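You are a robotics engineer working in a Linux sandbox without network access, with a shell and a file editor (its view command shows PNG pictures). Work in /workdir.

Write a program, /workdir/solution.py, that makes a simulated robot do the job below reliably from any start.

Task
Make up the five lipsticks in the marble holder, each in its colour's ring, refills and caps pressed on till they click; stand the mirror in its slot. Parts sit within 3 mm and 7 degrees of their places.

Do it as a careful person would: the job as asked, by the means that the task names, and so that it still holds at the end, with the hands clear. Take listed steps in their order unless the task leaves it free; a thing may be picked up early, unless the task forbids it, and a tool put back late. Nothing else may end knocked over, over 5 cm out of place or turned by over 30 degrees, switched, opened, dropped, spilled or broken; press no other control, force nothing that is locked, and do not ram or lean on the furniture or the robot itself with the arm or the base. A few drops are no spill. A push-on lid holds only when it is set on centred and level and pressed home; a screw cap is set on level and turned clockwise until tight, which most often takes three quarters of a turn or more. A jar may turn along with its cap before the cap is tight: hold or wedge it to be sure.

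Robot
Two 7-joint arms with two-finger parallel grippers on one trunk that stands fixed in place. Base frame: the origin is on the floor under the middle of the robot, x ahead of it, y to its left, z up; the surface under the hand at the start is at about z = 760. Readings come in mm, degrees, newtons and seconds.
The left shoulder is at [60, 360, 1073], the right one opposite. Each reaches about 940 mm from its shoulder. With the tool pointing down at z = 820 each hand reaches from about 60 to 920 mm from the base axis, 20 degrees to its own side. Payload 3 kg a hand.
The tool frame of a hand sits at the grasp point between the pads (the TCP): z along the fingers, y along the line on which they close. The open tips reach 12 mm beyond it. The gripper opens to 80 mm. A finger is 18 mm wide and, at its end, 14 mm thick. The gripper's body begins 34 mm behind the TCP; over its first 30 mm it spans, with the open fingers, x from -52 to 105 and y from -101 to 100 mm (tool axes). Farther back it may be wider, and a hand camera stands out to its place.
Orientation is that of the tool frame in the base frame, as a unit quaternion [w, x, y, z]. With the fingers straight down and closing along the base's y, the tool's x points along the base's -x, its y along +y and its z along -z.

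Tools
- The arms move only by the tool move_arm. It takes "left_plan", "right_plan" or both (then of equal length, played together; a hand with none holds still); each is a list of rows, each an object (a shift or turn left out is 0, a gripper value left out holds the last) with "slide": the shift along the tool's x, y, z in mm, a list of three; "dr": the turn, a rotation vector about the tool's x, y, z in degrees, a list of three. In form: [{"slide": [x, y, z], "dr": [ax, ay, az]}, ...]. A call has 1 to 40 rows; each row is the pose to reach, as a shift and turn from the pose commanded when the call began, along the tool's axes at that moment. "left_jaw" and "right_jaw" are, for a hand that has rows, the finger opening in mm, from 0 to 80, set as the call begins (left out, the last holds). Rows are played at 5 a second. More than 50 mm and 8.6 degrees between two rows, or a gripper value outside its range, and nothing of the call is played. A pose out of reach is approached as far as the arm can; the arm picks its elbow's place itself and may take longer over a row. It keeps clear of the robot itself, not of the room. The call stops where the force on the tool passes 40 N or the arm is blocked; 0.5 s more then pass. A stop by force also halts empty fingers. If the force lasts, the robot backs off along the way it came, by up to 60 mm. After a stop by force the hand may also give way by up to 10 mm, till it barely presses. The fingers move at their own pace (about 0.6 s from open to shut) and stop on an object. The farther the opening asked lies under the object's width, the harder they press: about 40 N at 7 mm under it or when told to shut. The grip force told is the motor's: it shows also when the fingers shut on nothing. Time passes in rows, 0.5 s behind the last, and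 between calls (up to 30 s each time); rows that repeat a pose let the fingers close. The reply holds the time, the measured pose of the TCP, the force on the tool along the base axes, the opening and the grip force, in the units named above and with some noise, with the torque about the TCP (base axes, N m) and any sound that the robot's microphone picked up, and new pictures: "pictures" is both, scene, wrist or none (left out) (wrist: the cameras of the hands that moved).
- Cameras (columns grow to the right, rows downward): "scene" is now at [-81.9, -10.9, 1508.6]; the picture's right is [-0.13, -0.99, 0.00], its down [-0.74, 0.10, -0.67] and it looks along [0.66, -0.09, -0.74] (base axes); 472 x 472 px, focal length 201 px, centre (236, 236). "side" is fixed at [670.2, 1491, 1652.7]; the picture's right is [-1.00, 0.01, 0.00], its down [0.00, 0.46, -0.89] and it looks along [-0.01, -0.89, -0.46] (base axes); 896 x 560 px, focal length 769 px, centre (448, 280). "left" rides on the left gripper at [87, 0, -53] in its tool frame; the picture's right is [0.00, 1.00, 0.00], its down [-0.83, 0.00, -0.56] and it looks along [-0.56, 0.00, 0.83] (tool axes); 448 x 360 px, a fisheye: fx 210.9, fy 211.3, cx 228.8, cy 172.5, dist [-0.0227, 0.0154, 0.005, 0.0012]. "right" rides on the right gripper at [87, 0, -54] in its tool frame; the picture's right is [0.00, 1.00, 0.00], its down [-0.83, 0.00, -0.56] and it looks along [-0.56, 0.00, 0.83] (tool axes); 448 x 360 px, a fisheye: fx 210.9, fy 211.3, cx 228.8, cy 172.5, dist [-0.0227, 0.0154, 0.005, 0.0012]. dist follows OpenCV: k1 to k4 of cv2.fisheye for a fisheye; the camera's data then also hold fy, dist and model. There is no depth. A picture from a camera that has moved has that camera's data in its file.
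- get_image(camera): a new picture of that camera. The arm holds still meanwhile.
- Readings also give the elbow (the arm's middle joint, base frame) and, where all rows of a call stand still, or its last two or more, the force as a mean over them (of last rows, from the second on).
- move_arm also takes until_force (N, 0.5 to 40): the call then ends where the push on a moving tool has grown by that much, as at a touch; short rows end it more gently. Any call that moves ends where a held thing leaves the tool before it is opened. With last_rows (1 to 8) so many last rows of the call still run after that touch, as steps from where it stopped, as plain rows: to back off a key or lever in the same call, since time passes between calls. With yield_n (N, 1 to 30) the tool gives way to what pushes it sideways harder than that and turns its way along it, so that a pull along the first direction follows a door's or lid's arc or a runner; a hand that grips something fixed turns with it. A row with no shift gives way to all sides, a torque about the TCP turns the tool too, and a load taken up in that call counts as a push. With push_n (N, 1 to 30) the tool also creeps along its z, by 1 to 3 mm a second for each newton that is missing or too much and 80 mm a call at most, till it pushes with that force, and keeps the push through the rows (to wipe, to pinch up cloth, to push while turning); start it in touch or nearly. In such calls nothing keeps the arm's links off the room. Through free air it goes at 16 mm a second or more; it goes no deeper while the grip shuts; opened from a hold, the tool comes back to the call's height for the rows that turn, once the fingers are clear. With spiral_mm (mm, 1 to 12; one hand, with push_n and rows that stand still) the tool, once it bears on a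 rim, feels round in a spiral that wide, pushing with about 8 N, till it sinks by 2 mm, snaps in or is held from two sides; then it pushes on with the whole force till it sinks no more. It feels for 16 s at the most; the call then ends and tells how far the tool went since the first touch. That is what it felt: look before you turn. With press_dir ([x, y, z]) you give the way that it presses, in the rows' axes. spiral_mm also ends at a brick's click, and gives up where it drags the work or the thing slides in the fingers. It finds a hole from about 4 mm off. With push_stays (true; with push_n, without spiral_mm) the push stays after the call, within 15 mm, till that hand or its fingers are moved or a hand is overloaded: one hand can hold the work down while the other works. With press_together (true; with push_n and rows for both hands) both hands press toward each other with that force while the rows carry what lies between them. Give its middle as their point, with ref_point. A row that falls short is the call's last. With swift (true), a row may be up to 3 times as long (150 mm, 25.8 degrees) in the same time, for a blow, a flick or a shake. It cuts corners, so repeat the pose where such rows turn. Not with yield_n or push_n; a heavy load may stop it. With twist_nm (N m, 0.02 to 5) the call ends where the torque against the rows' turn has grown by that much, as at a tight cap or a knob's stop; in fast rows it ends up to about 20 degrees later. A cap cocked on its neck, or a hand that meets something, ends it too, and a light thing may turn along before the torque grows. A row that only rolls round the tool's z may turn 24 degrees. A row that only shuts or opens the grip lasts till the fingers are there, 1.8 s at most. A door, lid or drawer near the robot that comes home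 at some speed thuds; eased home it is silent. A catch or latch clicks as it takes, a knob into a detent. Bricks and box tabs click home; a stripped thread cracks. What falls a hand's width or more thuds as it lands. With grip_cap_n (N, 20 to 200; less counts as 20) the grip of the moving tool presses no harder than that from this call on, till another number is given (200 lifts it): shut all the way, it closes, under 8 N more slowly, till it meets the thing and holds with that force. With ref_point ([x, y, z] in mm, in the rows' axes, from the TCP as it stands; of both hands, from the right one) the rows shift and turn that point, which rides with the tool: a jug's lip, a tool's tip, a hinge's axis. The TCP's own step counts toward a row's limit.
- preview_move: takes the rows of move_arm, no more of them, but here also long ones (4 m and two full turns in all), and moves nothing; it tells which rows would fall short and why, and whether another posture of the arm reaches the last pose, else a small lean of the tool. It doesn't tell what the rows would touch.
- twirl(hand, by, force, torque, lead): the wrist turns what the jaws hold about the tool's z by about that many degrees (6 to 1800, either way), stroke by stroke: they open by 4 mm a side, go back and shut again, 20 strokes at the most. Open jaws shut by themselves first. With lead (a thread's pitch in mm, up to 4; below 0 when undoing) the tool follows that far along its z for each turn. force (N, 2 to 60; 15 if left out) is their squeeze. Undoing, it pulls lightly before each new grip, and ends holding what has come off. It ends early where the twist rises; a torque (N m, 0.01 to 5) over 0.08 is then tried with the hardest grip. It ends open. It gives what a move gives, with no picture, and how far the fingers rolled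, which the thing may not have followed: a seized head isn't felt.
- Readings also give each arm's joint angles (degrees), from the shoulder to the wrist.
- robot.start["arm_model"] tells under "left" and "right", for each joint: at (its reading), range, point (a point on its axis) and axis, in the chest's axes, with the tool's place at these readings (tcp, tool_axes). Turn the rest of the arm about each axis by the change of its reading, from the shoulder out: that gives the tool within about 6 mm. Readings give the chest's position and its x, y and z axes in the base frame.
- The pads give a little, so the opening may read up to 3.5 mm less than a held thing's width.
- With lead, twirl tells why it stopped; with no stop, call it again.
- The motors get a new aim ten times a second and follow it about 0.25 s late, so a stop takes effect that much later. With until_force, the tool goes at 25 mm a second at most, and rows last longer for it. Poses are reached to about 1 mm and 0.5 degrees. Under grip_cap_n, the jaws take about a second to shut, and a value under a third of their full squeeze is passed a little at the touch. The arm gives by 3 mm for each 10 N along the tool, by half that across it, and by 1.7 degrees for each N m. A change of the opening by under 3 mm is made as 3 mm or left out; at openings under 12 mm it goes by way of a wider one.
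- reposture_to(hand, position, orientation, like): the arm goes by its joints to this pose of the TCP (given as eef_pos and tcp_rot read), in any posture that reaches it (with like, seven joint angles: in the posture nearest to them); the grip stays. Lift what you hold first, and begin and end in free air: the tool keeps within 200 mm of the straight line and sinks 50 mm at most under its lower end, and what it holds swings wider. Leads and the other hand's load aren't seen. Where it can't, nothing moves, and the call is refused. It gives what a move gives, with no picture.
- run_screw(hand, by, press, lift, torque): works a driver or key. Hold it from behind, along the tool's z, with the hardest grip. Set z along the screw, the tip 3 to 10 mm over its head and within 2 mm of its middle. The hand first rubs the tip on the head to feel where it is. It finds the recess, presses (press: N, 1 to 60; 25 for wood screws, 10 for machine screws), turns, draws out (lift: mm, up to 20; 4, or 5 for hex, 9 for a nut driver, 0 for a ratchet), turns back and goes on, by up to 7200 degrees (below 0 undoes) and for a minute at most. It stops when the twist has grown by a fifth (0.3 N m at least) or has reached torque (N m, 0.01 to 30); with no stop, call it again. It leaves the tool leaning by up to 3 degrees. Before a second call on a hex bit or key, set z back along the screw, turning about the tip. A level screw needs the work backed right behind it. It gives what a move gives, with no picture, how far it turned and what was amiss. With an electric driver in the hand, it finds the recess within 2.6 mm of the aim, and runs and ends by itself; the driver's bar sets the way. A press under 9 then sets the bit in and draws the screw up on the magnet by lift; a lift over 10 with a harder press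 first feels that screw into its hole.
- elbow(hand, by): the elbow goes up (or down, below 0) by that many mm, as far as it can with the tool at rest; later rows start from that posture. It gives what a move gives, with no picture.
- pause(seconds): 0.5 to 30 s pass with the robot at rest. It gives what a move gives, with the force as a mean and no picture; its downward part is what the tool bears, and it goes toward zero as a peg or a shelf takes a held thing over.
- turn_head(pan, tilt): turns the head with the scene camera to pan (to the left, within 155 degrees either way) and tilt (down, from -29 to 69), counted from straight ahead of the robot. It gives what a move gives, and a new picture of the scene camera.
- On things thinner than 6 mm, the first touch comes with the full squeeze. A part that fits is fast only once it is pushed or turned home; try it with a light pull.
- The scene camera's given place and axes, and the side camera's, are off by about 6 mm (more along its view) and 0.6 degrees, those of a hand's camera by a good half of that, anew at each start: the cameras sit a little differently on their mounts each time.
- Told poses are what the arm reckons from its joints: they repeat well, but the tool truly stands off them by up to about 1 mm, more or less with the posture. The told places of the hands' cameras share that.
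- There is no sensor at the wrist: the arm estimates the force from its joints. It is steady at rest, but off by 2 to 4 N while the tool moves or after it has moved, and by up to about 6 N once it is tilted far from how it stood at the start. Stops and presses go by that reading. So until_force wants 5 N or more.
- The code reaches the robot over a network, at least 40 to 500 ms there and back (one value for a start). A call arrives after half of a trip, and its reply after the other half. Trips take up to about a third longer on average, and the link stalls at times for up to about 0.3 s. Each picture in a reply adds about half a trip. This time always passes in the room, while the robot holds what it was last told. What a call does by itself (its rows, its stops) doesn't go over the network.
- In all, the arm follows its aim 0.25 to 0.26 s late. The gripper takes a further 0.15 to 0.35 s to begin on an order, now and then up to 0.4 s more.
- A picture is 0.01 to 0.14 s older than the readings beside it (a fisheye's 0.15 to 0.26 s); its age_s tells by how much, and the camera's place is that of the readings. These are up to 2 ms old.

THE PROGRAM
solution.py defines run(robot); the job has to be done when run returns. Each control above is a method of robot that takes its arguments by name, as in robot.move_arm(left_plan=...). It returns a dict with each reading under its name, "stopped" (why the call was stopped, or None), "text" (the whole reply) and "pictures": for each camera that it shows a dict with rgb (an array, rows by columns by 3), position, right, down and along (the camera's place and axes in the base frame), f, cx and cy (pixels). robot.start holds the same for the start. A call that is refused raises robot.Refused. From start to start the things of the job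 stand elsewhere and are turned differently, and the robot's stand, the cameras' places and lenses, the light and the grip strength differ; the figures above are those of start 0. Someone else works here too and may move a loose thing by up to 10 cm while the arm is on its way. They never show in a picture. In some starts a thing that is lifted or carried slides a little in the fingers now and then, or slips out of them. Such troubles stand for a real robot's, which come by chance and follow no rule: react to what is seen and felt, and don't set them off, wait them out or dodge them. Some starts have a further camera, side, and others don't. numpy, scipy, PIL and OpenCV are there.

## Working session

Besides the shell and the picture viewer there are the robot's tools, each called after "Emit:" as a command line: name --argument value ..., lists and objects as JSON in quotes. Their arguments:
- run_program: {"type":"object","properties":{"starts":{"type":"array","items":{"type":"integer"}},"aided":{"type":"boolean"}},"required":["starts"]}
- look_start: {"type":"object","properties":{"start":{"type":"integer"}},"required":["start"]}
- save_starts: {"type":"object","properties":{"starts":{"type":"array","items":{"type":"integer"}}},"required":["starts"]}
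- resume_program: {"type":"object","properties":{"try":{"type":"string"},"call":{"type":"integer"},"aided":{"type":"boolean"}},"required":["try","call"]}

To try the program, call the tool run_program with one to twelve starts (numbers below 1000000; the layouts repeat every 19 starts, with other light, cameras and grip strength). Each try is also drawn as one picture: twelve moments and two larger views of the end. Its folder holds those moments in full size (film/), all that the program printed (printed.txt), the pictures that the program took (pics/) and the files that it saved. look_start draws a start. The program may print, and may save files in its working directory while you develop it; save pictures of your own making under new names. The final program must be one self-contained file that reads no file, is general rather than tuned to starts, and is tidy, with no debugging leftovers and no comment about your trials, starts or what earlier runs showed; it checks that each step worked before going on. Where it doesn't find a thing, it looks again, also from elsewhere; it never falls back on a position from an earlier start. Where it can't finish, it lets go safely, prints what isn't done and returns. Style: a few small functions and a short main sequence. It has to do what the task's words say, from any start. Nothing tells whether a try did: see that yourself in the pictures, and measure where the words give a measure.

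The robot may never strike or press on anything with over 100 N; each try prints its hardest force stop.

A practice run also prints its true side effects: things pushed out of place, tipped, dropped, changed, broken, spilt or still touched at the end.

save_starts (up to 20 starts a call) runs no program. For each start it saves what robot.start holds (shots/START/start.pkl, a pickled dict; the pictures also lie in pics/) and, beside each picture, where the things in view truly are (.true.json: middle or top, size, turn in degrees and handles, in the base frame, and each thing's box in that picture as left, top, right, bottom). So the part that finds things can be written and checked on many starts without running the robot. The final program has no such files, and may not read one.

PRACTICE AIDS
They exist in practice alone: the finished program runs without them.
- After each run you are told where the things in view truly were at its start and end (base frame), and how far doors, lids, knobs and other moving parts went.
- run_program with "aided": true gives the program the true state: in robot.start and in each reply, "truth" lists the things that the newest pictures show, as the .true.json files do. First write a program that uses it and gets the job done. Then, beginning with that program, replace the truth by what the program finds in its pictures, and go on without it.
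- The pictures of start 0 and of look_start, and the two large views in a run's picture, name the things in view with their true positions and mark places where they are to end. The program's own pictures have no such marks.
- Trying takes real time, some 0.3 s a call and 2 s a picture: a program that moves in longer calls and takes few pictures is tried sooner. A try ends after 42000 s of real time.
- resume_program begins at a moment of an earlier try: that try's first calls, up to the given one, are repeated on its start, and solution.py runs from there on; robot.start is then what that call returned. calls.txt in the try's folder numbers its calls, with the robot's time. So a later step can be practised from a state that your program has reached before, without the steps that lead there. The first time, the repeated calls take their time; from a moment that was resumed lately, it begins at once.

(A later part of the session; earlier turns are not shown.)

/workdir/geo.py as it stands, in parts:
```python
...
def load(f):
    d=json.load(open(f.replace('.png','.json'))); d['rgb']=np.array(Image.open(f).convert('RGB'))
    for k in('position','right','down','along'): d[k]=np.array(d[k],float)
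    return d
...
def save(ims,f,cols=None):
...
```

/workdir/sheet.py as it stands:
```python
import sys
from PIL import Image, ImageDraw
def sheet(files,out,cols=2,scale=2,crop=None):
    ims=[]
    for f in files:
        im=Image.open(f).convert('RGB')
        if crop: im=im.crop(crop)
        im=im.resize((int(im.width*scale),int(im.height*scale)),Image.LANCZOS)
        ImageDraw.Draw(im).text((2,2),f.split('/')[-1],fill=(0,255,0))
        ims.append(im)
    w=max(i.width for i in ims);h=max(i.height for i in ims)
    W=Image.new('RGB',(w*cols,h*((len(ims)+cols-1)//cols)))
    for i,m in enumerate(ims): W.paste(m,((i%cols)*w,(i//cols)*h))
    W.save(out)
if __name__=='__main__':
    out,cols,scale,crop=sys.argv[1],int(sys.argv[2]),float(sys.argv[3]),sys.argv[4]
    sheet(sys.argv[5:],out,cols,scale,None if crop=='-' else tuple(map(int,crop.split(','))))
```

View /workdir/v/a.png

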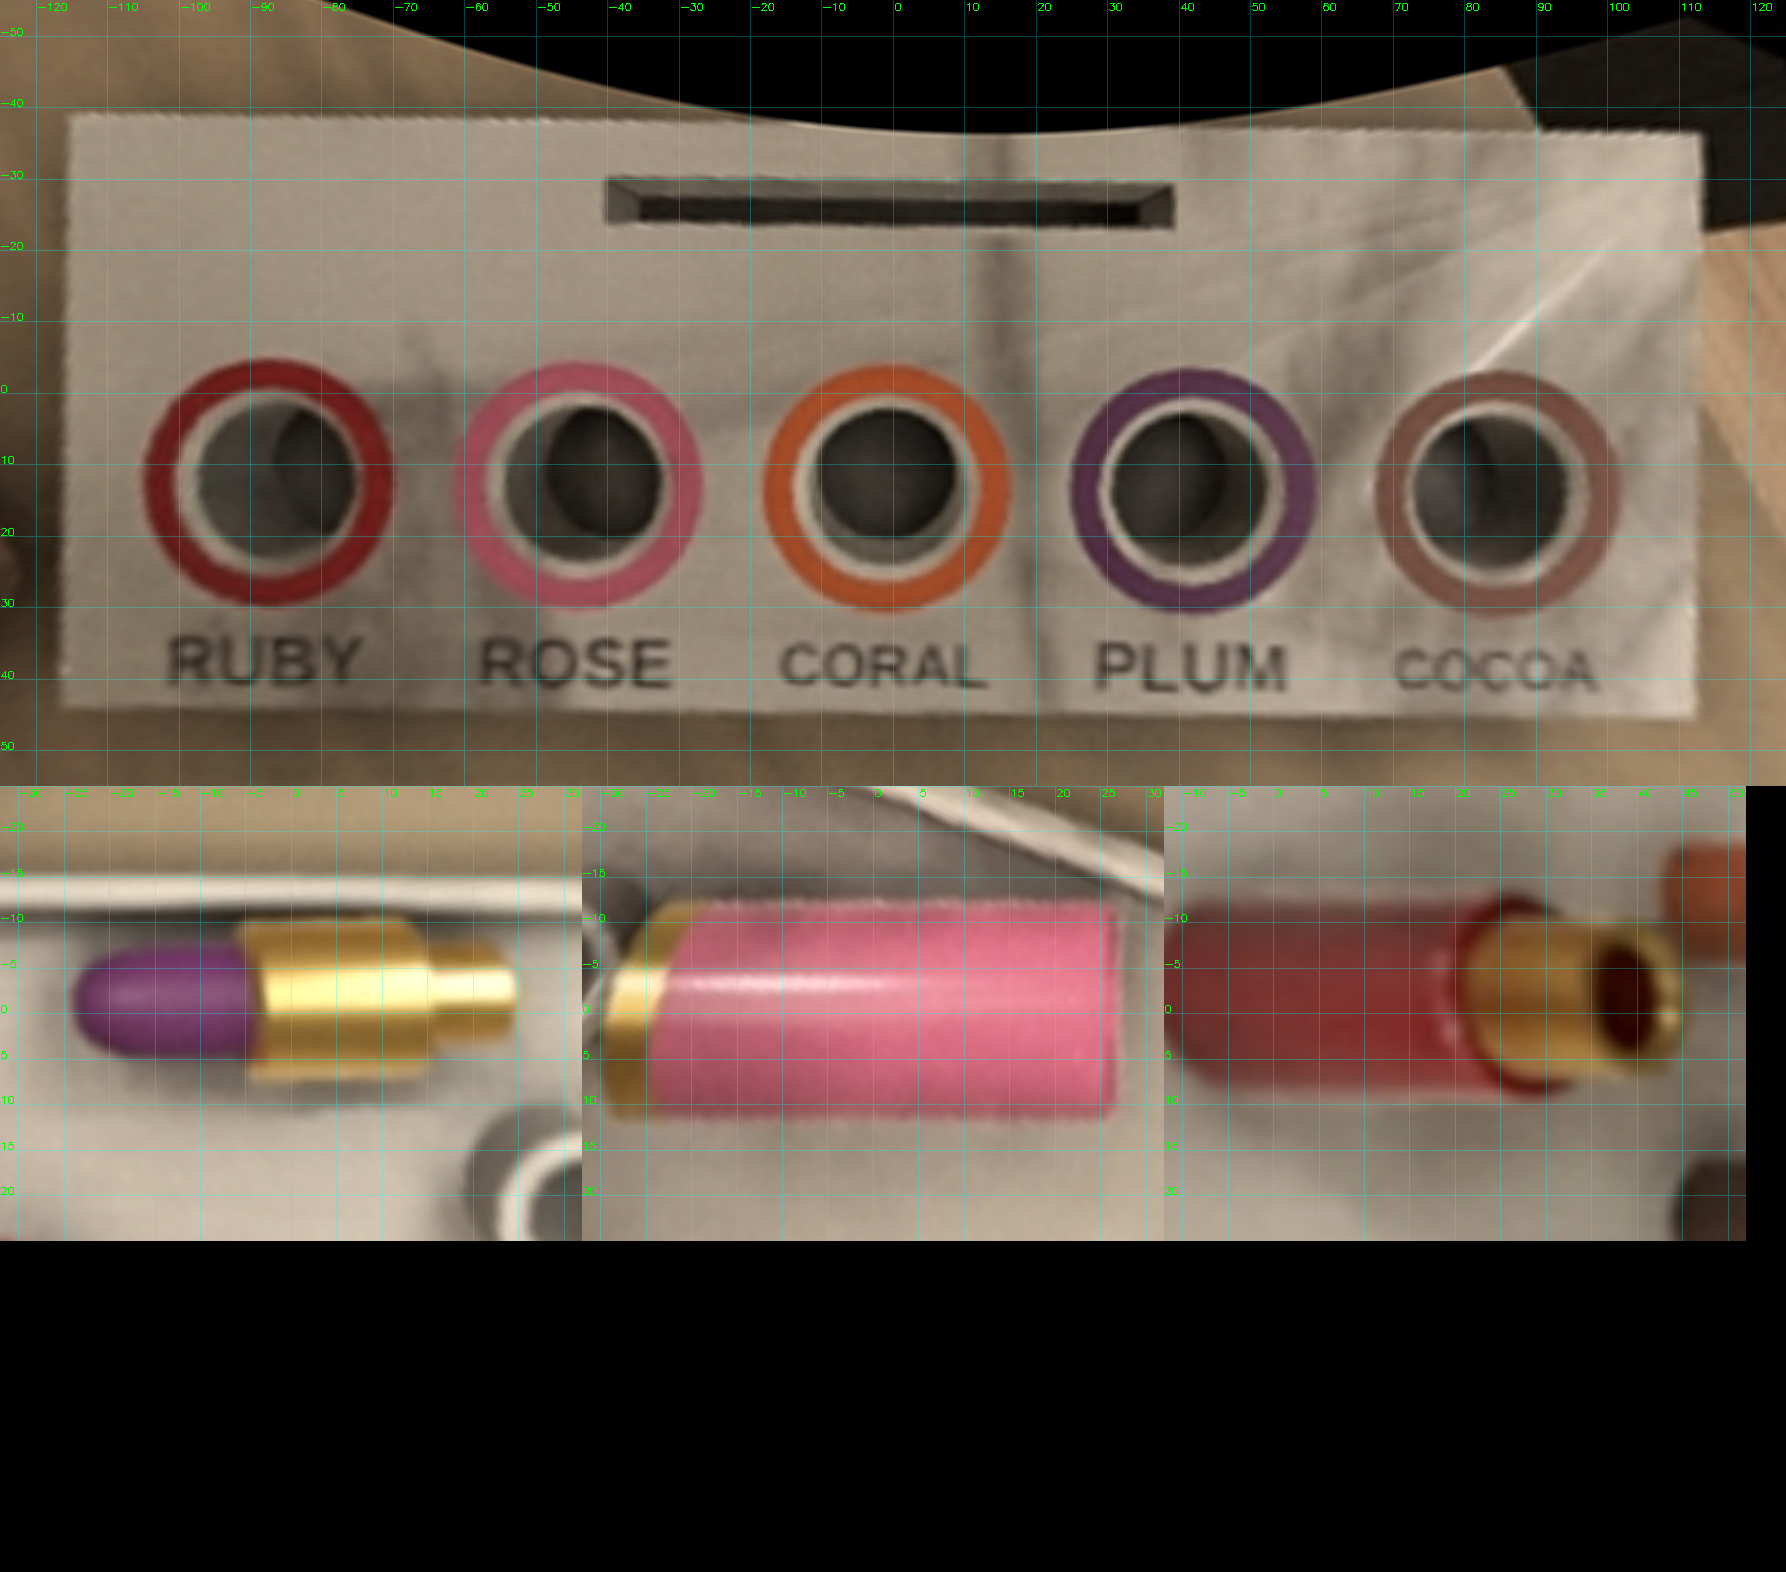

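```bash
cd /workdir && cat > lib0.py <<'E'
import numpy as np, os, time, pickle
from scipy.spatial.transform import Rotation as Rot
def unit(v): v=np.array(v,float); return v/np.linalg.norm(v)
def rot(axis,deg): return Rot.from_rotvec(unit(axis)*deg,degrees=True).as_matrix()
def axes(x,z):
    z=unit(z); x=unit(np.array(x,float)-np.dot(x,z)*z); return np.column_stack([x,np.cross(z,x),z])
class Arm:
    def __init__(s, robot, side):
        s.robot, s.side = robot, side
        s.update(robot.start); s.cp,s.cR=s.p,s.R
    def update(s, r):
        s.r = r
        s.p = np.array(r[s.side+'_eef_pos'], float)
        w,x,y,z = r[s.side+'_tcp_rot']
        s.R = Rot.from_quat([x,y,z,w]).as_matrix()
    def rows(s,p,R,n=None,step=40):
        d = s.cR.T @ (np.array(p,float)-s.cp); w = Rot.from_matrix(s.cR.T@R).as_rotvec(degrees=True)
        n = n or int(max(1, np.ceil(np.linalg.norm(d)/step), np.ceil(np.linalg.norm(w)/8)))
        return [{'slide':list(d*k/n),'dr':list(w*k/n)} for k in range(1,n+1)]
    def go(s, p, R=None, jaw=None, step=40, hold=0, **kw):
        R=s.cR if R is None else R
        rows=s.rows(p,R,step=step); rows+=rows[-1:]*hold
        a={s.side+'_plan':rows}
        if jaw is not None: a[s.side+'_jaw']=jaw
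        r=s.robot.move_arm(**a,**kw); s.update(r)
        s.cp,s.cR=np.array(p,float),R
        err=s.p-s.cp; ea=Rot.from_matrix(s.R@R.T).as_rotvec(degrees=True)
        if r['stopped'] or np.linalg.norm(err)>4 or 'push_n' in kw: s.cp,s.cR=s.p,s.R
        extra=[l for l in r['text'].split('\n') if not l.startswith(('left_','right_','chest','head','clock','left joints','right joints','pictures'))]
        print(s.side[0],np.round(p,1),'err',err.round(1),ea.round(1),r['stopped'],'t',r['clock'],'F',r[s.side+'_contact_force'],'open',r[s.side+'_opening'],r[s.side+'_finger_force'],'q',np.round(r[s.side+'_joint angles']).astype(int),extra)
        return r
def frame(yaw, tilt=0):
    return Rot.from_euler('z',yaw,degrees=True).as_matrix() @ Rot.from_euler('y',-tilt,degrees=True).as_matrix() @ np.diag([-1.,1,-1])
E
cat > solution.py <<'E'
import sys; sys.path.insert(0,'/workdir')
from lib0 import *
def run(robot):
    t=time.time()
    L,Rr=Arm(robot,'left'),Arm(robot,'right')
    H=np.array([500,0,1000.])
    z2=unit([0,-1,-1]); z1=unit([0,1,-1]); a=-z2
    R1=axes(-a,z1); R2=axes([-1,0,0],z2)
    L.go(H+a*150,R2,jaw=30)
    Rr.go(H,R1,jaw=11)
    p=robot.preview_move(left_plan=L.rows(H+a*15,R2)); print(p)
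    L.go(H+a*60,R2)
    for d in (45,35,30,25,22):
        L.go(H+a*d,R2,step=10,until_force=8,pictures='both' if d in(35,22) else 'none')
    robot.get_image(camera='right');robot.get_image(camera='side')
    L.go(H+a*100,R2)
    print('real',time.time()-t)
E
```

```text
(no output)
```

Emit:
run_program --starts '[0,7,15]'

```text
start 0: the program ran to its end; ended at 16 s after 12 calls; force stops 0; side effects: none; picture: runs/005_start0/film.png
truly, at the start (base frame, mm): lipstick holder middle [543.0, -139.0, 773.0], turned 148.0 degrees; red lipstick case middle [525.0, 207.0, 785.0], turned -147.0 degrees; pink lipstick case middle [666.0, -489.0, 780.0], turned -96.0 degrees; orange lipstick case middle [600.0, 182.0, 785.0], turned -158.0 degrees; purple lipstick case middle [511.0, -524.0, 785.0], turned 88.0 degrees; brown lipstick case middle [603.0, 236.0, 785.0], turned 25.0 degrees; two-sided mirror middle [596.0, -426.0, 807.0], turned -96.0 degrees; red lipstick refill middle [482.0, -519.0, 773.0], turned 40.0 degrees; pink lipstick refill middle [662.0, 277.0, 768.0], turned -9.0 degrees; orange lipstick refill middle [588.0, -322.0, 773.0], turned -61.0 degrees; purple lipstick refill middle [485.0, 238.0, 773.0], turned 2.0 degrees; brown lipstick refill middle [460.0, 178.0, 768.0], turned -159.0 degrees; red lipstick cap middle [579.0, 391.0, 771.0], turned -163.0 degrees; pink lipstick cap middle [479.0, -373.0, 776.0], turned 63.0 degrees; orange lipstick cap middle [649.0, 343.0, 771.0], turned 86.0 degrees; purple lipstick cap middle [584.0, -498.0, 776.0], turned -125.0 degrees
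truly, at the end (base frame, mm): lipstick holder middle [543.0, -139.0, 773.0], turned 148.0 degrees; red lipstick case middle [525.0, 207.0, 785.0], turned -147.0 degrees; pink lipstick case middle [666.0, -489.0, 780.0], turned -96.0 degrees; orange lipstick case middle [600.0, 182.0, 785.0], turned -158.0 degrees; purple lipstick case middle [511.0, -524.0, 785.0], turned 88.0 degrees; brown lipstick case middle [603.0, 236.0, 785.0], turned 25.0 degrees; two-sided mirror middle [596.0, -426.0, 807.0], turned -96.0 degrees; red lipstick refill middle [482.0, -519.0, 773.0], turned 40.0 degrees; pink lipstick refill middle [662.0, 277.0, 768.0], turned -9.0 degrees; orange lipstick refill middle [588.0, -322.0, 773.0], turned -61.0 degrees; purple lipstick refill middle [485.0, 238.0, 773.0], turned 2.0 degrees; brown lipstick refill middle [460.0, 178.0, 768.0], turned -159.0 degrees; red lipstick cap middle [579.0, 391.0, 771.0], turned -163.0 degrees; pink lipstick cap middle [479.0, -373.0, 776.0], turned 63.0 degrees; orange lipstick cap middle [649.0, 343.0, 771.0], turned 86.0 degrees; purple lipstick cap middle [584.0, -498.0, 776.0], turned -125.0 degrees
l [ 500.   106.1 1106.1] err [-0.8  0.1  0.3] [-0.  -0.3 -0. ] None t 1.9 F [0.4, -2.9, 1.8] open 29.8 0.0 q [ 30 -14 -10 136  52  53 -12] []
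r [ 500.    0. 1000.] err [-0.7 -0.1 -0.4] [ 0.  -0.3  0.1] None t 5.4 F [0.4, -0.3, 1.3] open 11.2 0.0 q [  32    3    2  132   70   39 -112] []
{'stopped': None, 'text': 'every row is in reach', 'every row is in reach': '', 'pictures': {}}
l [ 500.    42.4 1042.4] err [-0.6 -0.2 -0.2] [-0.  -0.3 -0. ] None t 7.2 F [-0.5, -1.1, 3.2] open 29.8 0.1 q [ 35  -4  -6 135  62  44 -17] []
l [ 500.    31.8 1031.8] err [-0.2  0.4  0.2] [ 0.1 -0.3 -0. ] None t 8.7 F [0.6, -1.2, 2.5] open 29.8 0.1 q [ 35  -3  -6 135  64  43 -18] []
l [ 500.    24.7 1024.7] err [-0.2  0.4  0.3] [ 0.1 -0.3  0.1] None t 10.0 F [0.9, -1.5, 2.6] open 29.8 0.1 q [ 36  -2  -5 134  66  42 -19] []
l [ 500.    21.2 1021.2] err [-0.4  0.6  0.4] [ 0.1 -0.3  0.1] None t 11.3 F [0.7, -0.9, 3.5] open 29.8 0.1 q [ 36  -1  -5 134  66  41 -19] []
l [ 500.    17.7 1017.7] err [-0.4  0.5  0.1] [ 0.1 -0.3 -0. ] None t 12.4 F [0.3, -1.5, 1.8] open 29.8 0.1 q [ 36   0  -5 134  67  41 -20] []
l [ 500.    15.6 1015.6] err [-0.5  0.3 -0.2] [ 0.1 -0.3 -0. ] None t 13.4 F [0.4, -0.7, 2.6] open 29.8 0.0 q [ 36   0  -4 134  67  41 -20] []
l [ 500.    70.7 1070.7] err [-0.5  0.6 -0.2] [ 0.1 -0.3  0.1] None t 16.0 F [1.6, -1.8, 0.6] open 29.8 0.0 q [ 32  -9  -8 136  58  48 -14] []
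real 18.592589616775513

start 7: the program ran to its end; ended at 13 s after 12 calls; force stops 0; side effects: none; picture: runs/005_start7/film.png
truly, at the start (base frame, mm): lipstick holder middle [452.0, 42.0, 773.0], turned -87.0 degrees; red lipstick case middle [401.0, 446.0, 785.0], turned 77.0 degrees; pink lipstick case middle [467.0, -313.0, 785.0], turned 134.0 degrees; orange lipstick case middle [417.0, 307.0, 785.0], turned -171.0 degrees; purple lipstick case middle [501.0, -366.0, 785.0], turned -23.0 degrees; brown lipstick case middle [517.0, 336.0, 785.0], turned -94.0 degrees; two-sided mirror middle [518.0, -280.0, 807.0], turned -90.0 degrees; red lipstick refill middle [510.0, -200.0, 773.0], turned 24.0 degrees; pink lipstick refill middle [541.0, 381.0, 773.0], turned -10.0 degrees; orange lipstick refill middle [413.0, -141.0, 768.0], turned -109.0 degrees; purple lipstick refill middle [433.0, 483.0, 768.0], turned 73.0 degrees; brown lipstick refill middle [493.0, 261.0, 773.0], turned 115.0 degrees; red lipstick cap middle [590.0, 494.0, 771.0], turned 28.0 degrees; pink lipstick cap middle [583.0, -170.0, 771.0], turned 87.0 degrees; orange lipstick cap middle [400.0, 387.0, 776.0], turned -114.0 degrees; purple lipstick cap middle [413.0, -336.0, 776.0], turned -113.0 degrees
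truly, at the end (base frame, mm): lipstick holder middle [452.0, 42.0, 773.0], turned -87.0 degrees; red lipstick case middle [401.0, 446.0, 785.0], turned 77.0 degrees; pink lipstick case middle [467.0, -313.0, 785.0], turned 134.0 degrees; orange lipstick case middle [417.0, 307.0, 785.0], turned -171.0 degrees; purple lipstick case middle [501.0, -366.0, 785.0], turned -23.0 degrees; brown lipstick case middle [517.0, 336.0, 785.0], turned -94.0 degrees; two-sided mirror middle [518.0, -280.0, 807.0], turned -90.0 degrees; red lipstick refill middle [510.0, -200.0, 773.0], turned 24.0 degrees; pink lipstick refill middle [541.0, 381.0, 773.0], turned -10.0 degrees; orange lipstick refill middle [413.0, -141.0, 768.0], turned -109.0 degrees; purple lipstick refill middle [433.0, 483.0, 768.0], turned 73.0 degrees; brown lipstick refill middle [493.0, 261.0, 773.0], turned 115.0 degrees; red lipstick cap middle [590.0, 494.0, 771.0], turned 28.0 degrees; pink lipstick cap middle [583.0, -170.0, 771.0], turned 87.0 degrees; orange lipstick cap middle [400.0, 387.0, 776.0], turned -114.0 degrees; purple lipstick cap middle [413.0, -336.0, 776.0], turned -113.0 degrees
l [ 500.   106.1 1106.1] err [-0.3 -0.8  0.5] [ 0.2 -0.3 -0. ] None t 2.0 F [2.2, 2.1, 0.4] open 30.0 0.1 q [ 15 -14   4 136  55  56 -13] []
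r [ 500.    0. 1000.] err [-0.2  0.7 -0.1] [ 0.1 -0.4  0. ] None t 5.2 F [1.9, 0.3, 1.7] open 11.0 0.1 q [  21    3   13  132   69   38 -112] []
{'stopped': None, 'text': 'every row is in reach', 'every row is in reach': '', 'pictures': {}}
l [ 500.    42.4 1042.4] err [-0.1 -0.1 -0.2] [ 0.2 -0.  -0.1] None t 6.6 F [1.3, 1.9, 1.5] open 30.0 0.1 q [ 20  -4   8 135  63  45 -17] []
l [ 500.    31.8 1031.8] err [-0.1 -0.   0.6] [ 0.2 -0.  -0.1] None t 7.8 F [1.0, 2.0, 0.6] open 30.0 0.2 q [ 20  -3   9 134  64  43 -18] []
l [ 500.    24.7 1024.7] err [-0.4 -0.   0.1] [ 0.2 -0.  -0.1] None t 8.8 F [1.2, 1.8, 1.2] open 30.0 0.2 q [ 21  -1  10 134  66  42 -19] []
l [ 500.    21.2 1021.2] err [0.2 0.3 0.6] [ 0.2 -0.1  0. ] None t 9.7 F [1.7, 1.2, 1.0] open 30.0 0.1 q [ 21  -1  10 134  66  42 -19] []
l [ 500.    17.7 1017.7] err [ 0.5 -0.1 -0.6] [ 0.2 -0.  -0.1] None t 10.5 F [0.9, 2.1, 2.1] open 30.0 0.0 q [ 21   0  10 133  66  41 -19] []
l [ 500.    15.6 1015.6] err [-0.7 -0.2 -0.3] [ 0.2 -0.  -0.1] None t 11.3 F [-0.5, 1.4, 1.4] open 30.0 0.1 q [ 21   0  10 133  67  41 -20] []
l [ 500.    70.7 1070.7] err [ 0.2  0.2 -0.4] [ 0.2 -0.1  0. ] None t 12.8 F [1.6, -0.9, -1.0] open 30.0 0.1 q [ 17  -9   6 136  59  50 -15] []
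real 14.664810180664062

start 15: the program ran to its end; ended at 16 s after 12 calls; force stops 0; side effects: none; picture: runs/005_start15/film.png
truly, at the start (base frame, mm): lipstick holder middle [431.0, -7.0, 773.0], turned 82.0 degrees; red lipstick case middle [345.0, 125.0, 771.0], turned 178.0 degrees; pink lipstick case middle [402.0, -334.0, 785.0], turned 0.0 degrees; orange lipstick case middle [432.0, 291.0, 785.0], turned 91.0 degrees; purple lipstick case middle [487.0, -196.0, 785.0], turned -101.0 degrees; brown lipstick case middle [371.0, 384.0, 785.0], turned -178.0 degrees; two-sided mirror middle [464.0, -297.0, 807.0], turned -94.0 degrees; red lipstick refill middle [441.0, -371.0, 773.0], turned 22.0 degrees; pink lipstick refill middle [319.0, 433.0, 768.0], turned 94.0 degrees; orange lipstick refill middle [429.0, -247.0, 773.0], turned 161.0 degrees; purple lipstick refill middle [391.0, 362.0, 773.0], turned 0.0 degrees; brown lipstick refill middle [367.0, 247.0, 773.0], turned 39.0 degrees; red lipstick cap middle [445.0, 342.0, 776.0], turned 146.0 degrees; pink lipstick cap middle [356.0, -339.0, 776.0], turned -65.0 degrees; orange lipstick cap middle [511.0, 204.0, 771.0], turned -11.0 degrees; purple lipstick cap middle [469.0, -384.0, 776.0], turned 66.0 degrees
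truly, at the end (base frame, mm): lipstick holder middle [431.0, -7.0, 773.0], turned 82.0 degrees; red lipstick case middle [345.0, 125.0, 771.0], turned 178.0 degrees; pink lipstick case middle [402.0, -334.0, 785.0], turned 0.0 degrees; orange lipstick case middle [432.0, 291.0, 785.0], turned 91.0 degrees; purple lipstick case middle [487.0, -196.0, 785.0], turned -101.0 degrees; brown lipstick case middle [371.0, 384.0, 785.0], turned -178.0 degrees; two-sided mirror middle [464.0, -297.0, 807.0], turned -94.0 degrees; red lipstick refill middle [441.0, -371.0, 773.0], turned 22.0 degrees; pink lipstick refill middle [319.0, 433.0, 768.0], turned 94.0 degrees; orange lipstick refill middle [429.0, -247.0, 773.0], turned 161.0 degrees; purple lipstick refill middle [391.0, 362.0, 773.0], turned 0.0 degrees; brown lipstick refill middle [367.0, 247.0, 773.0], turned 39.0 degrees; red lipstick cap middle [445.0, 342.0, 776.0], turned 146.0 degrees; pink lipstick cap middle [356.0, -339.0, 776.0], turned -65.0 degrees; orange lipstick cap middle [511.0, 204.0, 771.0], turned -11.0 degrees; purple lipstick cap middle [469.0, -384.0, 776.0], turned 66.0 degrees
l [ 500.   106.1 1106.1] err [-0.4 -0.6 -0.7] [-0.  -0.1  0.3] None t 1.9 F [1.0, -0.2, 0.0] open 30.0 0.1 q [ 13 -14   6 136  56  56 -13] []
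r [ 500.    0. 1000.] err [0.1 0.1 0.2] [-0.  -0.3 -0. ] None t 5.3 F [2.9, -1.4, -0.3] open 10.9 0.1 q [  40    3   -7  132   70   39 -112] []
{'stopped': None, 'text': 'every row is in reach', 'every row is in reach': '', 'pictures': {}}
l [ 500.    42.4 1042.4] err [-1.  -0.3 -0.2] [-0.   0.   0.1] None t 7.0 F [1.2, 0.0, 0.7] open 30.0 0.0 q [ 17  -5  11 135  64  45 -18] []
l [ 500.    31.8 1031.8] err [-0.5  0.3 -0.2] [ 0.1 -0.1  0. ] None t 8.4 F [1.2, -0.2, 1.2] open 30.0 0.1 q [ 18  -3  11 134  65  43 -18] []
l [ 500.    24.7 1024.7] err [-0.5 -0.2 -0.3] [-0.   0.   0.1] None t 9.6 F [2.1, 1.1, 0.3] open 30.0 0.1 q [ 19  -1  12 134  66  42 -19] []
l [ 500.    21.2 1021.2] err [-0.2  0.4 -0.4] [0.1 0.  0.1] None t 11.1 F [-0.4, -0.7, -0.1] open 30.0 0.0 q [ 19  -1  12 134  66  42 -19] []
l [ 500.    17.7 1017.7] err [ 0.1 -0.5  0.1] [0.1 0.  0.1] None t 12.0 F [1.8, 1.1, 0.7] open 30.0 0.0 q [ 19   0  12 134  67  41 -19] []
l [ 500.    15.6 1015.6] err [-0.1 -0.1 -0.5] [-0.   0.   0.1] None t 13.0 F [-0.8, 1.3, -0.1] open 30.0 0.1 q [ 19   0  12 133  67  41 -20] []
l [ 500.    70.7 1070.7] err [-0.1  0.1 -0.2] [-0.  -0.   0.3] None t 15.3 F [0.9, -0.8, -0.6] open 30.0 0.1 q [ 15  -9   8 136  60  50 -16] []
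real 14.677397012710571
```

```bash
cd /workdir; ls -la --time-style=full-iso runs/00[5-7]*/printed.txt runs/00[5-7]*/solution.py runs/00[5-7]*/film.png
```

```text
-rw-r--r-- 1 agent agent  990801 1970-01-01 00:00:00.000000000 +0000 runs/005_start0/film.png
-rw-r--r-- 1 agent agent    1408 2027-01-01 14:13:59.702478349 +0000 runs/005_start0/printed.txt
-rw-r--r-- 1 agent agent     635 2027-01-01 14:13:40.310833465 +0000 runs/005_start0/solution.py
-rw-r--r-- 1 agent agent 1045631 1970-01-01 00:00:00.000000000 +0000 runs/005_start15/film.png
-rw-r--r-- 1 agent agent    1399 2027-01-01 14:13:55.783386783 +0000 runs/005_start15/printed.txt
-rw-r--r-- 1 agent agent     635 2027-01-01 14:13:40.247935468 +0000 runs/005_start15/solution.py
-rw-r--r-- 1 agent agent 1014490 1970-01-01 00:00:00.000000000 +0000 runs/005_start7/film.png
-rw-r--r-- 1 agent agent    1396 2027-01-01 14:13:55.831894060 +0000 runs/005_start7/printed.txt
-rw-r--r-- 1 agent agent     635 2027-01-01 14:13:40.546646021 +0000 runs/005_start7/solution.py
```

```bash
cd /workdir && P=runs/005_start7/pics; ls $P/*.png | tr '\n' ' '; python3 - <<'E'
from PIL import Image
import glob
P='runs/005_start7/pics/'
fs=sorted(glob.glob(P+'*.png'))
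l=[f for f in fs if 'left' in f][-1]; r=[f for f in fs if 'right' in f][-1]; s=[f for f in fs if 'side' in f][-1]
W=Image.new('RGB',(448*3,360))
W.paste(Image.open(l),(0,0));W.paste(Image.open(r),(448,0));W.paste(Image.open(s).crop((300,0,748,360)),(896,0)); W.save('v/a.png')
E
```

```text
runs/005_start7/pics/000_left.png runs/005_start7/pics/000_right.png runs/005_start7/pics/000_scene.png runs/005_start7/pics/000_side.png runs/005_start7/pics/007_left.png runs/005_start7/pics/007_scene.png runs/005_start7/pics/010_left.png runs/005_start7/pics/010_scene.png runs/005_start7/pics/011_right.png runs/005_start7/pics/012_side.png 
```

View /workdir/v/a.png

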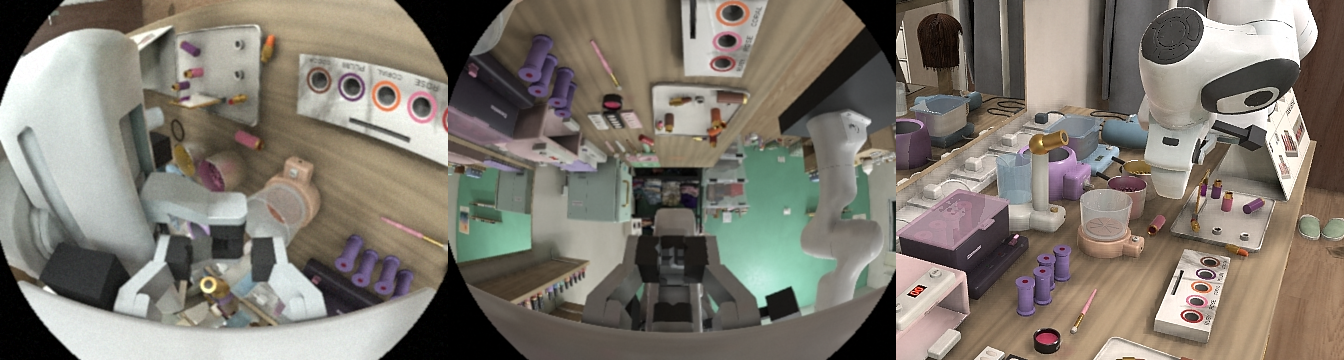

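```bash
cd /workdir && cat >> geo.py <<'E'
def rays(c,px):
    px=np.asarray(px,float)
    x=(px[...,0]-c['cx'])/c['f']; y=(px[...,1]-c['cy'])/c.get('fy',c['f'])
    if c.get('model')=='fisheye':
        d=np.hypot(x,y)+1e-9; t=d.copy(); k=c['dist']
        for _ in range(8): t=d/(1+t**2*(k[0]+t**2*(k[1]+t**2*(k[2]+t**2*k[3]))))
        q=np.stack([x/d*np.sin(t),y/d*np.sin(t),np.cos(t)],-1)
    else: q=np.stack([x,y,np.ones_like(x)],-1)
    return q@np.array([c['right'],c['down'],c['along']])
def onplane(c,px,z):
    d=rays(c,px); return c['position']+d*((z-c['position'][2])/d[...,2])[...,None]
E
python3 -c "
from geo import *
c=load('runs/003_start0/pics/003_right.png'); p=onplane(c,[[214.5,154],[249,207]],773); print(p,p.mean(0),(p[0]-p[1])/np.linalg.norm(p[0]-p[1]))
c=load('shots/0/pics/000_left.png'); p=onplane(c,[[345,167.5],[338,187]],771); print(p,p.mean(0),(p[0]-p[1])/np.linalg.norm(p[0]-p[1]))
"
cat > solution.py <<'E'
import sys; sys.path.insert(0,'/workdir')
from lib0 import *
Z=np.array([0,0,1.])
def handover(G,T,d,jaw,grip):
    s=1 if T.side=='left' else -1
    H=np.array([500,0,950.])
    z2=unit([0,-s,-1]); z1=unit([0,s,-1]); a=-z2
    R1=axes(-a,z1); R2=axes([-1,0,0],z2)
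    T.go(H+a*150,R2,jaw=jaw)
    G.go(H,R1,pictures='wrist')
    T.go(H+z1*2+a*60,R2,pictures='wrist')
    T.go(H+z1*2+a*d,R2,step=10,pictures='wrist')
    T.go(T.cp,jaw=grip,hold=4,pictures='wrist')
    G.go(G.cp,jaw=35,hold=3)
    G.go(G.cp-a*45,pictures='wrist')
    T.go(T.cp,pictures='wrist')
    G.go([480,-s*300,1000],frame(0))
def run(robot):
    L,Rr=Arm(robot,'left'),Arm(robot,'right')
    t=np.radians(148); u=np.array([np.cos(t),np.sin(t),0]); v=np.array([np.sin(t),-np.cos(t),0])
    ring=np.array([543,-139,0])+10*v
    RI=axes(u,-Z)
    Rr.go([480,-330,1000],frame(0))
    L.go([600,182,860],frame(90),jaw=36)
    L.go([600,182,795],step=15)
    L.go(L.cp,jaw=0,hold=4,grip_cap_n=40,pictures='wrist')
    L.go([600,182,900])
    L.go(ring+Z*860,RI,pictures='wrist')
    L.go(ring+Z*822,pictures='wrist')
    L.go(ring+Z*790,step=4,until_force=8,pictures='wrist')
    L.go(L.cp,jaw=34,hold=2)
    L.go(ring+Z*900,pictures='wrist')
    L.go([480,250,1000],frame(0))
    # refill
    a=unit([-.87,-.49,0]); c=np.array([588,-322,773.])
    g=c-a*(14+2+9-0)+Z*1; g[2]=765+13.5
    R=axes(-a,-Z)
    Rr.go(g+Z*100,frame(120),jaw=28)
    Rr.go(g+Z*60,R,pictures='wrist')
    Rr.go(g,step=10,until_force=10,pictures='wrist')
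    Rr.go(Rr.cp,jaw=0,hold=5,grip_cap_n=40,pictures='wrist')
    Rr.go(g+Z*130,pictures='wrist')
E
```

```text
[[ 576.09220329 -330.91683525  773.        ]
 [ 619.44124709 -307.70254241  773.        ]] [ 597.76672519 -319.30968883  773.        ] [-0.88155114 -0.47208853  0.        ]
[[622.26443724 345.59391678 771.        ]
 [678.10849816 344.64504876 771.        ]] [650.1864677  345.11948277 771.        ] [-0.99985568  0.01698893  0.        ]
```

```bash
cd /workdir && python3 -c "
from geo import *
c=load('runs/003_start0/pics/015_left.png')
p=onplane(c,np.array([[1160-896,297],[1284-896,243]])/2,768); print(p,p.mean(0),(p[0]-p[1])/np.linalg.norm(p[0]-p[1]))
c=load('runs/003_start0/pics/014_left.png')
p=onplane(c,np.array([[278,152],[428,85]])/2,768); print(p,p.mean(0),(p[0]-p[1])/np.linalg.norm(p[0]-p[1]))
p=onplane(c,np.array([[272,378],[302,242]])/2,776); print(p,p.mean(0),(p[0]-p[1])/np.linalg.norm(p[0]-p[1]))
p=onplane(c,np.array([[483,203],[645,207]])/2,773); print(p,p.mean(0),(p[0]-p[1])/np.linalg.norm(p[0]-p[1]))
"
```

```text
[[465.28850441 153.48179111 768.        ]
 [447.70767147 199.61547154 768.        ]] [456.49808794 176.54863132 768.        ] [ 0.35610318 -0.93444664  0.        ]
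[[466.42892423 153.84340801 768.        ]
 [450.4435499  199.06281837 768.        ]] [458.43623706 176.45311319 768.        ] [ 0.33329438 -0.94282281  0.        ]
[[544.89863075 138.35189167 776.        ]
 [493.29011049 161.08792624 776.        ]] [519.09437062 149.71990896 776.        ] [ 0.91513004 -0.40315878  0.        ]
[[484.02702222 214.21050841 773.        ]
 [482.23731186 263.05684754 773.        ]] [483.13216704 238.63367797 773.        ] [ 0.03661503 -0.99932944  0.        ]
```

```bash
cd /workdir && cat > lib0.py <<'E'
import numpy as np, os, time, pickle
from scipy.spatial.transform import Rotation as Rot
Z=np.array([0,0,1.])
def unit(v): v=np.array(v,float); return v/np.linalg.norm(v)
def frame(yaw,lean=(0,0)):
    """lean: degrees the fingers point toward base x,y"""
    return Rot.from_rotvec([lean[1],-lean[0],0],degrees=True).as_matrix()@Rot.from_euler('z',yaw,degrees=True).as_matrix() @ np.diag([-1.,1,-1])
LOG=open('log.txt','w')
class Arm:
    def __init__(s, robot, side):
        s.robot, s.side = robot, side; s.s=1 if side=='left' else -1
        s.update(robot.start); s.cp=s.p; s.sync()
    def sync(s):
        z=s.R[:,2]; ang=np.degrees(np.arccos(-z[2])); s.lean=z[:2]/(np.hypot(*z[:2])+1e-9)*ang
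        x=frame(0,s.lean).T@s.R[:,0]; yaw=-np.degrees(np.arctan2(x[1],x[0]))
        q=s.r[s.side+'_joint angles']; guess=s.s*(q[6]-q[0]-q[2])
        s.yaw=guess+(yaw-guess+180)%360-180; s.cp=s.p
    def update(s, r):
        s.r = r
        s.p = np.array(r[s.side+'_eef_pos'], float)
        w,x,y,z = r[s.side+'_tcp_rot']
        s.R = Rot.from_quat([x,y,z,w]).as_matrix()
    def go(s, p=None, yaw=None, lean=None, jaw=None, step=45, hold=0, **kw):
        p=s.cp if p is None else np.array(p,float); yaw=s.yaw if yaw is None else yaw; lean=s.lean if lean is None else np.array(lean,float)
        n=int(max(1,np.ceil(np.linalg.norm(p-s.cp)/step),np.ceil(np.hypot(yaw-s.yaw,np.linalg.norm(lean-s.lean))/8)))
        R0=frame(s.yaw,s.lean)
        rows=[{'slide':list(R0.T@(p-s.cp)*t),'dr':list(Rot.from_matrix(R0.T@frame(s.yaw+(yaw-s.yaw)*t,s.lean+(lean-s.lean)*t)).as_rotvec(degrees=True))} for t in np.arange(1,n+1)/n]
        if 'pictures' in kw: hold=max(hold,2)
        rows+=rows[-1:]*hold
        a={s.side+'_plan':rows}
        if jaw is not None: a[s.side+'_jaw']=jaw
        r=s.robot.move_arm(**a,**kw); s.update(r)
        s.cp,s.yaw,s.lean=p,yaw,lean
        err=s.p-s.cp; ea=Rot.from_matrix(s.R@frame(yaw,lean).T).as_rotvec(degrees=True)
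        if r['stopped'] or np.linalg.norm(err)>4 or 'push_n' in kw: s.sync()
        extra=[l for l in r['text'].split('\n') if not l.startswith(('left_','right_','chest','head','clock','left joints','right joints','pictures'))]
        print(s.side[0],np.round(p,1),'err',err.round(1),ea.round(1),'t',r['clock'],'F',r[s.side+'_contact_force'],'open',r[s.side+'_opening'],r[s.side+'_finger_force'],'q7',round(r[s.side+'_joint angles'][6]),*extra,file=LOG,flush=True)
        return r
E
cat > solution.py <<'E'
import sys; sys.path.insert(0,'/workdir')
from lib0 import *
W=dict(pictures='wrist')
def handover(G,T,d,off,jaw):
    s=T.s
    H=np.array([500,0,930.])
    z2=unit([0,-s,-1]); z1=unit([0,s,-1]); a=-z2
    T.go(H+a*120,0,(0,-s*45),jaw=jaw)
    G.go(H,s*90,(0,s*45),**W)
    T.go(H+z1*off+a*60,**W)
    T.go(H+z1*off+a*d,step=15,**W)
    T.go(jaw=0,hold=6,grip_cap_n=40,**W)
    G.go(jaw=35,hold=3)
    G.go(G.cp-a*45,**W)
    T.go(**W)
    G.go([480,-s*300,1000],0,(0,0))
def run(robot):
    L,Rr=Arm(robot,'left'),Arm(robot,'right')
    t=np.radians(148); u=np.array([np.cos(t),np.sin(t),0]); v=np.array([np.sin(t),-np.cos(t),0])
    ring=np.array([543,-139,0])+10*v+88*u
    Rr.go([480,-380,1000])
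    L.go([603,236,860],0,jaw=36)
    L.go([603,236,795],step=15,**W)
    L.go(jaw=0,hold=6,grip_cap_n=40,**W)
    L.go([603,236,900])
    L.go(ring+Z*860,-32,**W)
    L.go(ring+Z*822,**W)
    L.go(ring+Z*790,step=4,until_force=8,**W)
    L.go(jaw=34,hold=2)
    L.go(ring+Z*900,**W)
    # refill
    a=unit([.34,-.94,0]); c=np.array([460,178,768.])
    g=c-a*15; g[2]=760+13.5
    yaw=np.degrees(np.arctan2(a[1],a[0]))
    L.go(g+Z*100,yaw,jaw=30)
    L.go(g+Z*40,**W)
    L.go(g,step=10,until_force=10,**W)
    L.go(jaw=0,hold=6,grip_cap_n=40,**W)
    L.go(g+Z*130,**W)
    handover(L,Rr,23,5.5,26)
    Rr.go(ring+Z*900,-32,(0,0),**W)
    Rr.go(ring+Z*850,**W)
    Rr.go(ring+Z*820,step=4,until_force=8,**W)
E
```

```text
(no output)
```

Emit:
run_program --starts '[0]'

```text
start 0: the program ran to its end; ended at 60 s after 27 calls; force stops 1, the hardest at 40 N; side effects: lip case brown is still touched; picture: runs/006_start0/film.png
truly, at the start (base frame, mm): lipstick holder middle [543.0, -139.0, 773.0], turned 148.0 degrees; red lipstick case middle [525.0, 207.0, 785.0], turned -147.0 degrees; pink lipstick case middle [666.0, -489.0, 780.0], turned -96.0 degrees; orange lipstick case middle [600.0, 182.0, 785.0], turned -158.0 degrees; purple lipstick case middle [511.0, -524.0, 785.0], turned 88.0 degrees; brown lipstick case middle [603.0, 236.0, 785.0], turned 25.0 degrees; two-sided mirror middle [596.0, -426.0, 807.0], turned -96.0 degrees; red lipstick refill middle [482.0, -519.0, 773.0], turned 40.0 degrees; pink lipstick refill middle [662.0, 277.0, 768.0], turned -9.0 degrees; orange lipstick refill middle [588.0, -322.0, 773.0], turned -61.0 degrees; purple lipstick refill middle [485.0, 238.0, 773.0], turned 2.0 degrees; brown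 lipstick refill middle [460.0, 178.0, 768.0], turned -159.0 degrees; red lipstick cap middle [579.0, 391.0, 771.0], turned -163.0 degrees; pink lipstick cap middle [479.0, -373.0, 776.0], turned 63.0 degrees; orange lipstick cap middle [649.0, 343.0, 771.0], turned 86.0 degrees; purple lipstick cap middle [584.0, -498.0, 776.0], turned -125.0 degrees
truly, at the end (base frame, mm): lipstick holder middle [543.0, -139.0, 773.0], turned 148.0 degrees; red lipstick case middle [527.0, 207.0, 785.0], turned -147.0 degrees; pink lipstick case middle [666.0, -489.0, 780.0], turned -96.0 degrees; orange lipstick case middle [602.0, 182.0, 785.0], turned -158.0 degrees; purple lipstick case middle [511.0, -524.0, 785.0], turned 88.0 degrees; brown lipstick case middle [474.0, -84.0, 789.0], turned -6.0 degrees; two-sided mirror middle [596.0, -426.0, 807.0], turned -96.0 degrees; red lipstick refill middle [482.0, -519.0, 773.0], turned 40.0 degrees; pink lipstick refill middle [680.0, 275.0, 768.0], turned -7.0 degrees; orange lipstick refill middle [588.0, -322.0, 773.0], turned -61.0 degrees; purple lipstick refill middle [491.0, 238.0, 773.0], turned 2.0 degrees; brown lipstick refill middle [457.0, 176.0, 768.0], turned -160.0 degrees; red lipstick cap middle [579.0, 391.0, 771.0], turned -163.0 degrees; pink lipstick cap middle [479.0, -373.0, 776.0], turned 63.0 degrees; orange lipstick cap middle [649.0, 343.0, 771.0], turned 86.0 degrees; purple lipstick cap middle [584.0, -498.0, 776.0], turned -125.0 degrees
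```

```bash
cd /workdir && cat runs/006_start0/log.txt; ls runs/006_start0/pics/*.png | xargs -n1 basename | tr '\n' ' '
```

```text
r [ 480. -380. 1000.] err [-0.2 -0.3  0.3] [ 0.1 -0.2  0. ] t 1.1 F [-0.1, 0.9, -0.2] open 80.0 0.0 q7 -2
l [603. 236. 860.] err [-0.2 -0.1  0.5] [-0.1 -0.1 -0.2] t 3.5 F [-0.6, -1.9, 0.9] open 36.2 0.0 q7 12
l [603. 236. 795.] err [-0.2  0.2 -0.3] [ 0.  -0.2 -0.2] t 5.7 F [0.4, -0.5, 1.7] open 36.2 0.0 q7 11
l [603. 236. 795.] err [-0.2  0.1 -0.2] [ 0.  -0.2 -0.2] t 8.5 F [0.6, -0.6, 1.8] open 20.6 40.3 q7 11
l [603. 236. 900.] err [-0.5  0.4 -0.5] [ 0.  -0.1 -0.2] t 10.1 F [1.6, -0.6, 0.8] open 20.6 40.3 q7 12
l [473.7 -83.9 860. ] err [ 0.2 -0.  -0.3] [-0.2  0.2  0.1] t 12.9 F [0.4, -1.5, 1.0] open 20.6 40.2 q7 20
l [473.7 -83.9 822. ] err [-0.2  0.3 -0.1] [-0.2  0.1  0.1] t 14.5 F [0.1, -1.0, 2.1] open 20.6 40.0 q7 21
l [473.7 -83.9 790. ] err [ 0.4 -0.2  8.5] [-0.1  0.   0.2] t 17.1 F [0.6, -1.5, 2.5] open 20.6 39.9 q7 22 stops so far: 1, the hardest at 40 N stopped in row 8 (left hand): the force on the tool passed its limit at 40 N (the readings are from after the stop); the commanded pose is now the measured one
l [474.1 -84.1 798.5] err [0.1 0.1 0. ] [-0.  0. -0.] t 18.9 F [0.4, -1.6, 2.0] open 33.6 0.0 q7 22 stops so far: 1, the hardest at 40 N
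l [473.7 -83.9 900. ] err [0.1 0.8 0.2] [-0.  0. -0.] t 20.7 F [0.7, -1.1, 0.2] open 33.6 0.0 q7 20 stops so far: 1, the hardest at 40 N
l [454.9 192.1 873.5] err [ 0.   0.1 -0.5] [-0.  -0.2 -0.1] t 23.1 F [0.3, -1.9, 1.7] open 29.6 0.2 q7 -47 stops so far: 1, the hardest at 40 N
l [454.9 192.1 813.5] err [0.4 0.4 0.2] [ 0.1 -0.2  0.1] t 24.8 F [1.0, -1.2, 1.3] open 29.6 0.0 q7 -42 stops so far: 1, the hardest at 40 N
l [454.9 192.1 773.5] err [-0.1  0.4  9.9] [ 0.1 -0.3  0.1] t 27.3 F [0.3, -0.2, 3.0] open 29.6 0.0 q7 -40 stops so far: 1, the hardest at 40 N stopped in row 4 (left hand): the force on the tool changed by as much as was asked; the commanded pose now lies on the row's line, as far along as the tool got
l [454.8 192.5 783.4] err [ 1.5 -0.1  4.9] [-0.2 -0.  -0. ] t 30.1 F [0.3, 0.2, 13.1] open 0.0 30.8 q7 -41 stops so far: 1, the hardest at 40 N
l [454.9 192.1 903.5] err [-1.2 -0.3 -4.8] [0.2 0.3 0. ] t 32.1 F [0.4, -1.2, -0.5] open 0.0 30.9 q7 -48 stops so far: 1, the hardest at 40 N
r [ 500.   -84.9 1014.9] err [-0.7 -0.5  0.2] [-0.1 -0.   0.1] t 34.5 F [-1.2, -0.4, 0.8] open 26.4 0.0 q7 -24 stops so far: 1, the hardest at 40 N
l [500.   0. 930.] err [ 0.7 -0.2  0.1] [-0.1 -0.1 -0.1] t 37.1 F [-0.5, -1.6, 1.6] open 0.0 31.5 q7 -122 stops so far: 1, the hardest at 40 N
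r [500.  -46.3 968.5] err [-1.2 -0.3 -0.7] [-0.1 -0.   0.1] t 38.9 F [-1.0, -0.7, 2.1] open 26.4 0.0 q7 -29 stops so far: 1, the hardest at 40 N
r [500.  -20.2 942.4] err [-0.6  0.3 -0.7] [-0.1 -0.1  0.1] t 40.9 F [0.4, -0.1, 2.3] open 26.4 0.1 q7 -32 stops so far: 1, the hardest at 40 N
r [500.  -20.2 942.4] err [-0.6  0.2 -0.7] [-0.1 -0.1  0.1] t 43.7 F [0.5, -0.2, 2.4] open 0.0 28.4 q7 -32 stops so far: 1, the hardest at 40 N
l [500.   0. 930.] err [ 0.5 -0.2  0. ] [-0.  -0.1 -0.1] t 45.9 F [-0.4, -1.3, 2.1] open 35.0 0.1 q7 -122 stops so far: 1, the hardest at 40 N
l [500.   31.8 898.2] err [ 0.2 -0.   0.4] [-0.  -0.1 -0.1] t 47.5 F [0.0, -2.2, 1.0] open 35.0 0.0 q7 -129 stops so far: 1, the hardest at 40 N
r [500.  -20.2 942.4] err [-0.6  0.2 -0.7] [-0.1 -0.1  0.1] t 49.1 F [0.8, -0.5, 1.8] open 0.0 29.2 q7 -32 stops so far: 1, the hardest at 40 N
l [ 480.  300. 1000.] err [ 0.7  0.6 -0.7] [-0.2  0.  -0.1] t 52.8 F [1.0, -2.0, 0.7] open 35.0 0.1 q7 4 stops so far: 1, the hardest at 40 N
r [473.7 -83.9 900. ] err [-0.5  0.3 -0.5] [-0.1  0.  -0.2] t 55.4 F [-0.8, 0.9, -0.1] open 0.0 28.7 q7 65 stops so far: 1, the hardest at 40 N
r [473.7 -83.9 850. ] err [ 0.  -0.1 -0.2] [ 0.   0.  -0.2] t 57.2 F [0.3, 0.1, -0.2] open 0.0 28.8 q7 64 stops so far: 1, the hardest at 40 N
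r [473.7 -83.9 820. ] err [-0.4  0.5  1.2] [ 0.   0.  -0.2] t 60.2 F [-0.4, -0.5, 3.2] open 0.0 29.1 q7 64 stops so far: 1, the hardest at 40 N
000_left.png 000_right.png 000_scene.png 000_side.png 003_left.png 005_left.png 007_left.png 009_left.png 010_left.png 013_left.png 015_left.png 017_left.png 018_left.png 020_left.png 022_left.png 024_right.png 025_right.png 026_right.png 029_left.png 030_right.png 033_right.png 035_right.png 036_right.png 
```

```bash
cd /workdir && P=runs/006_start0/pics; python3 sheet.py v/a.png 3 2.2 100,80,360,300 $P/005_left.png $P/009_left.png $P/010_left.png $P/015_left.png $P/017_left.png $P/018_left.png
```

```text
(no output)
```

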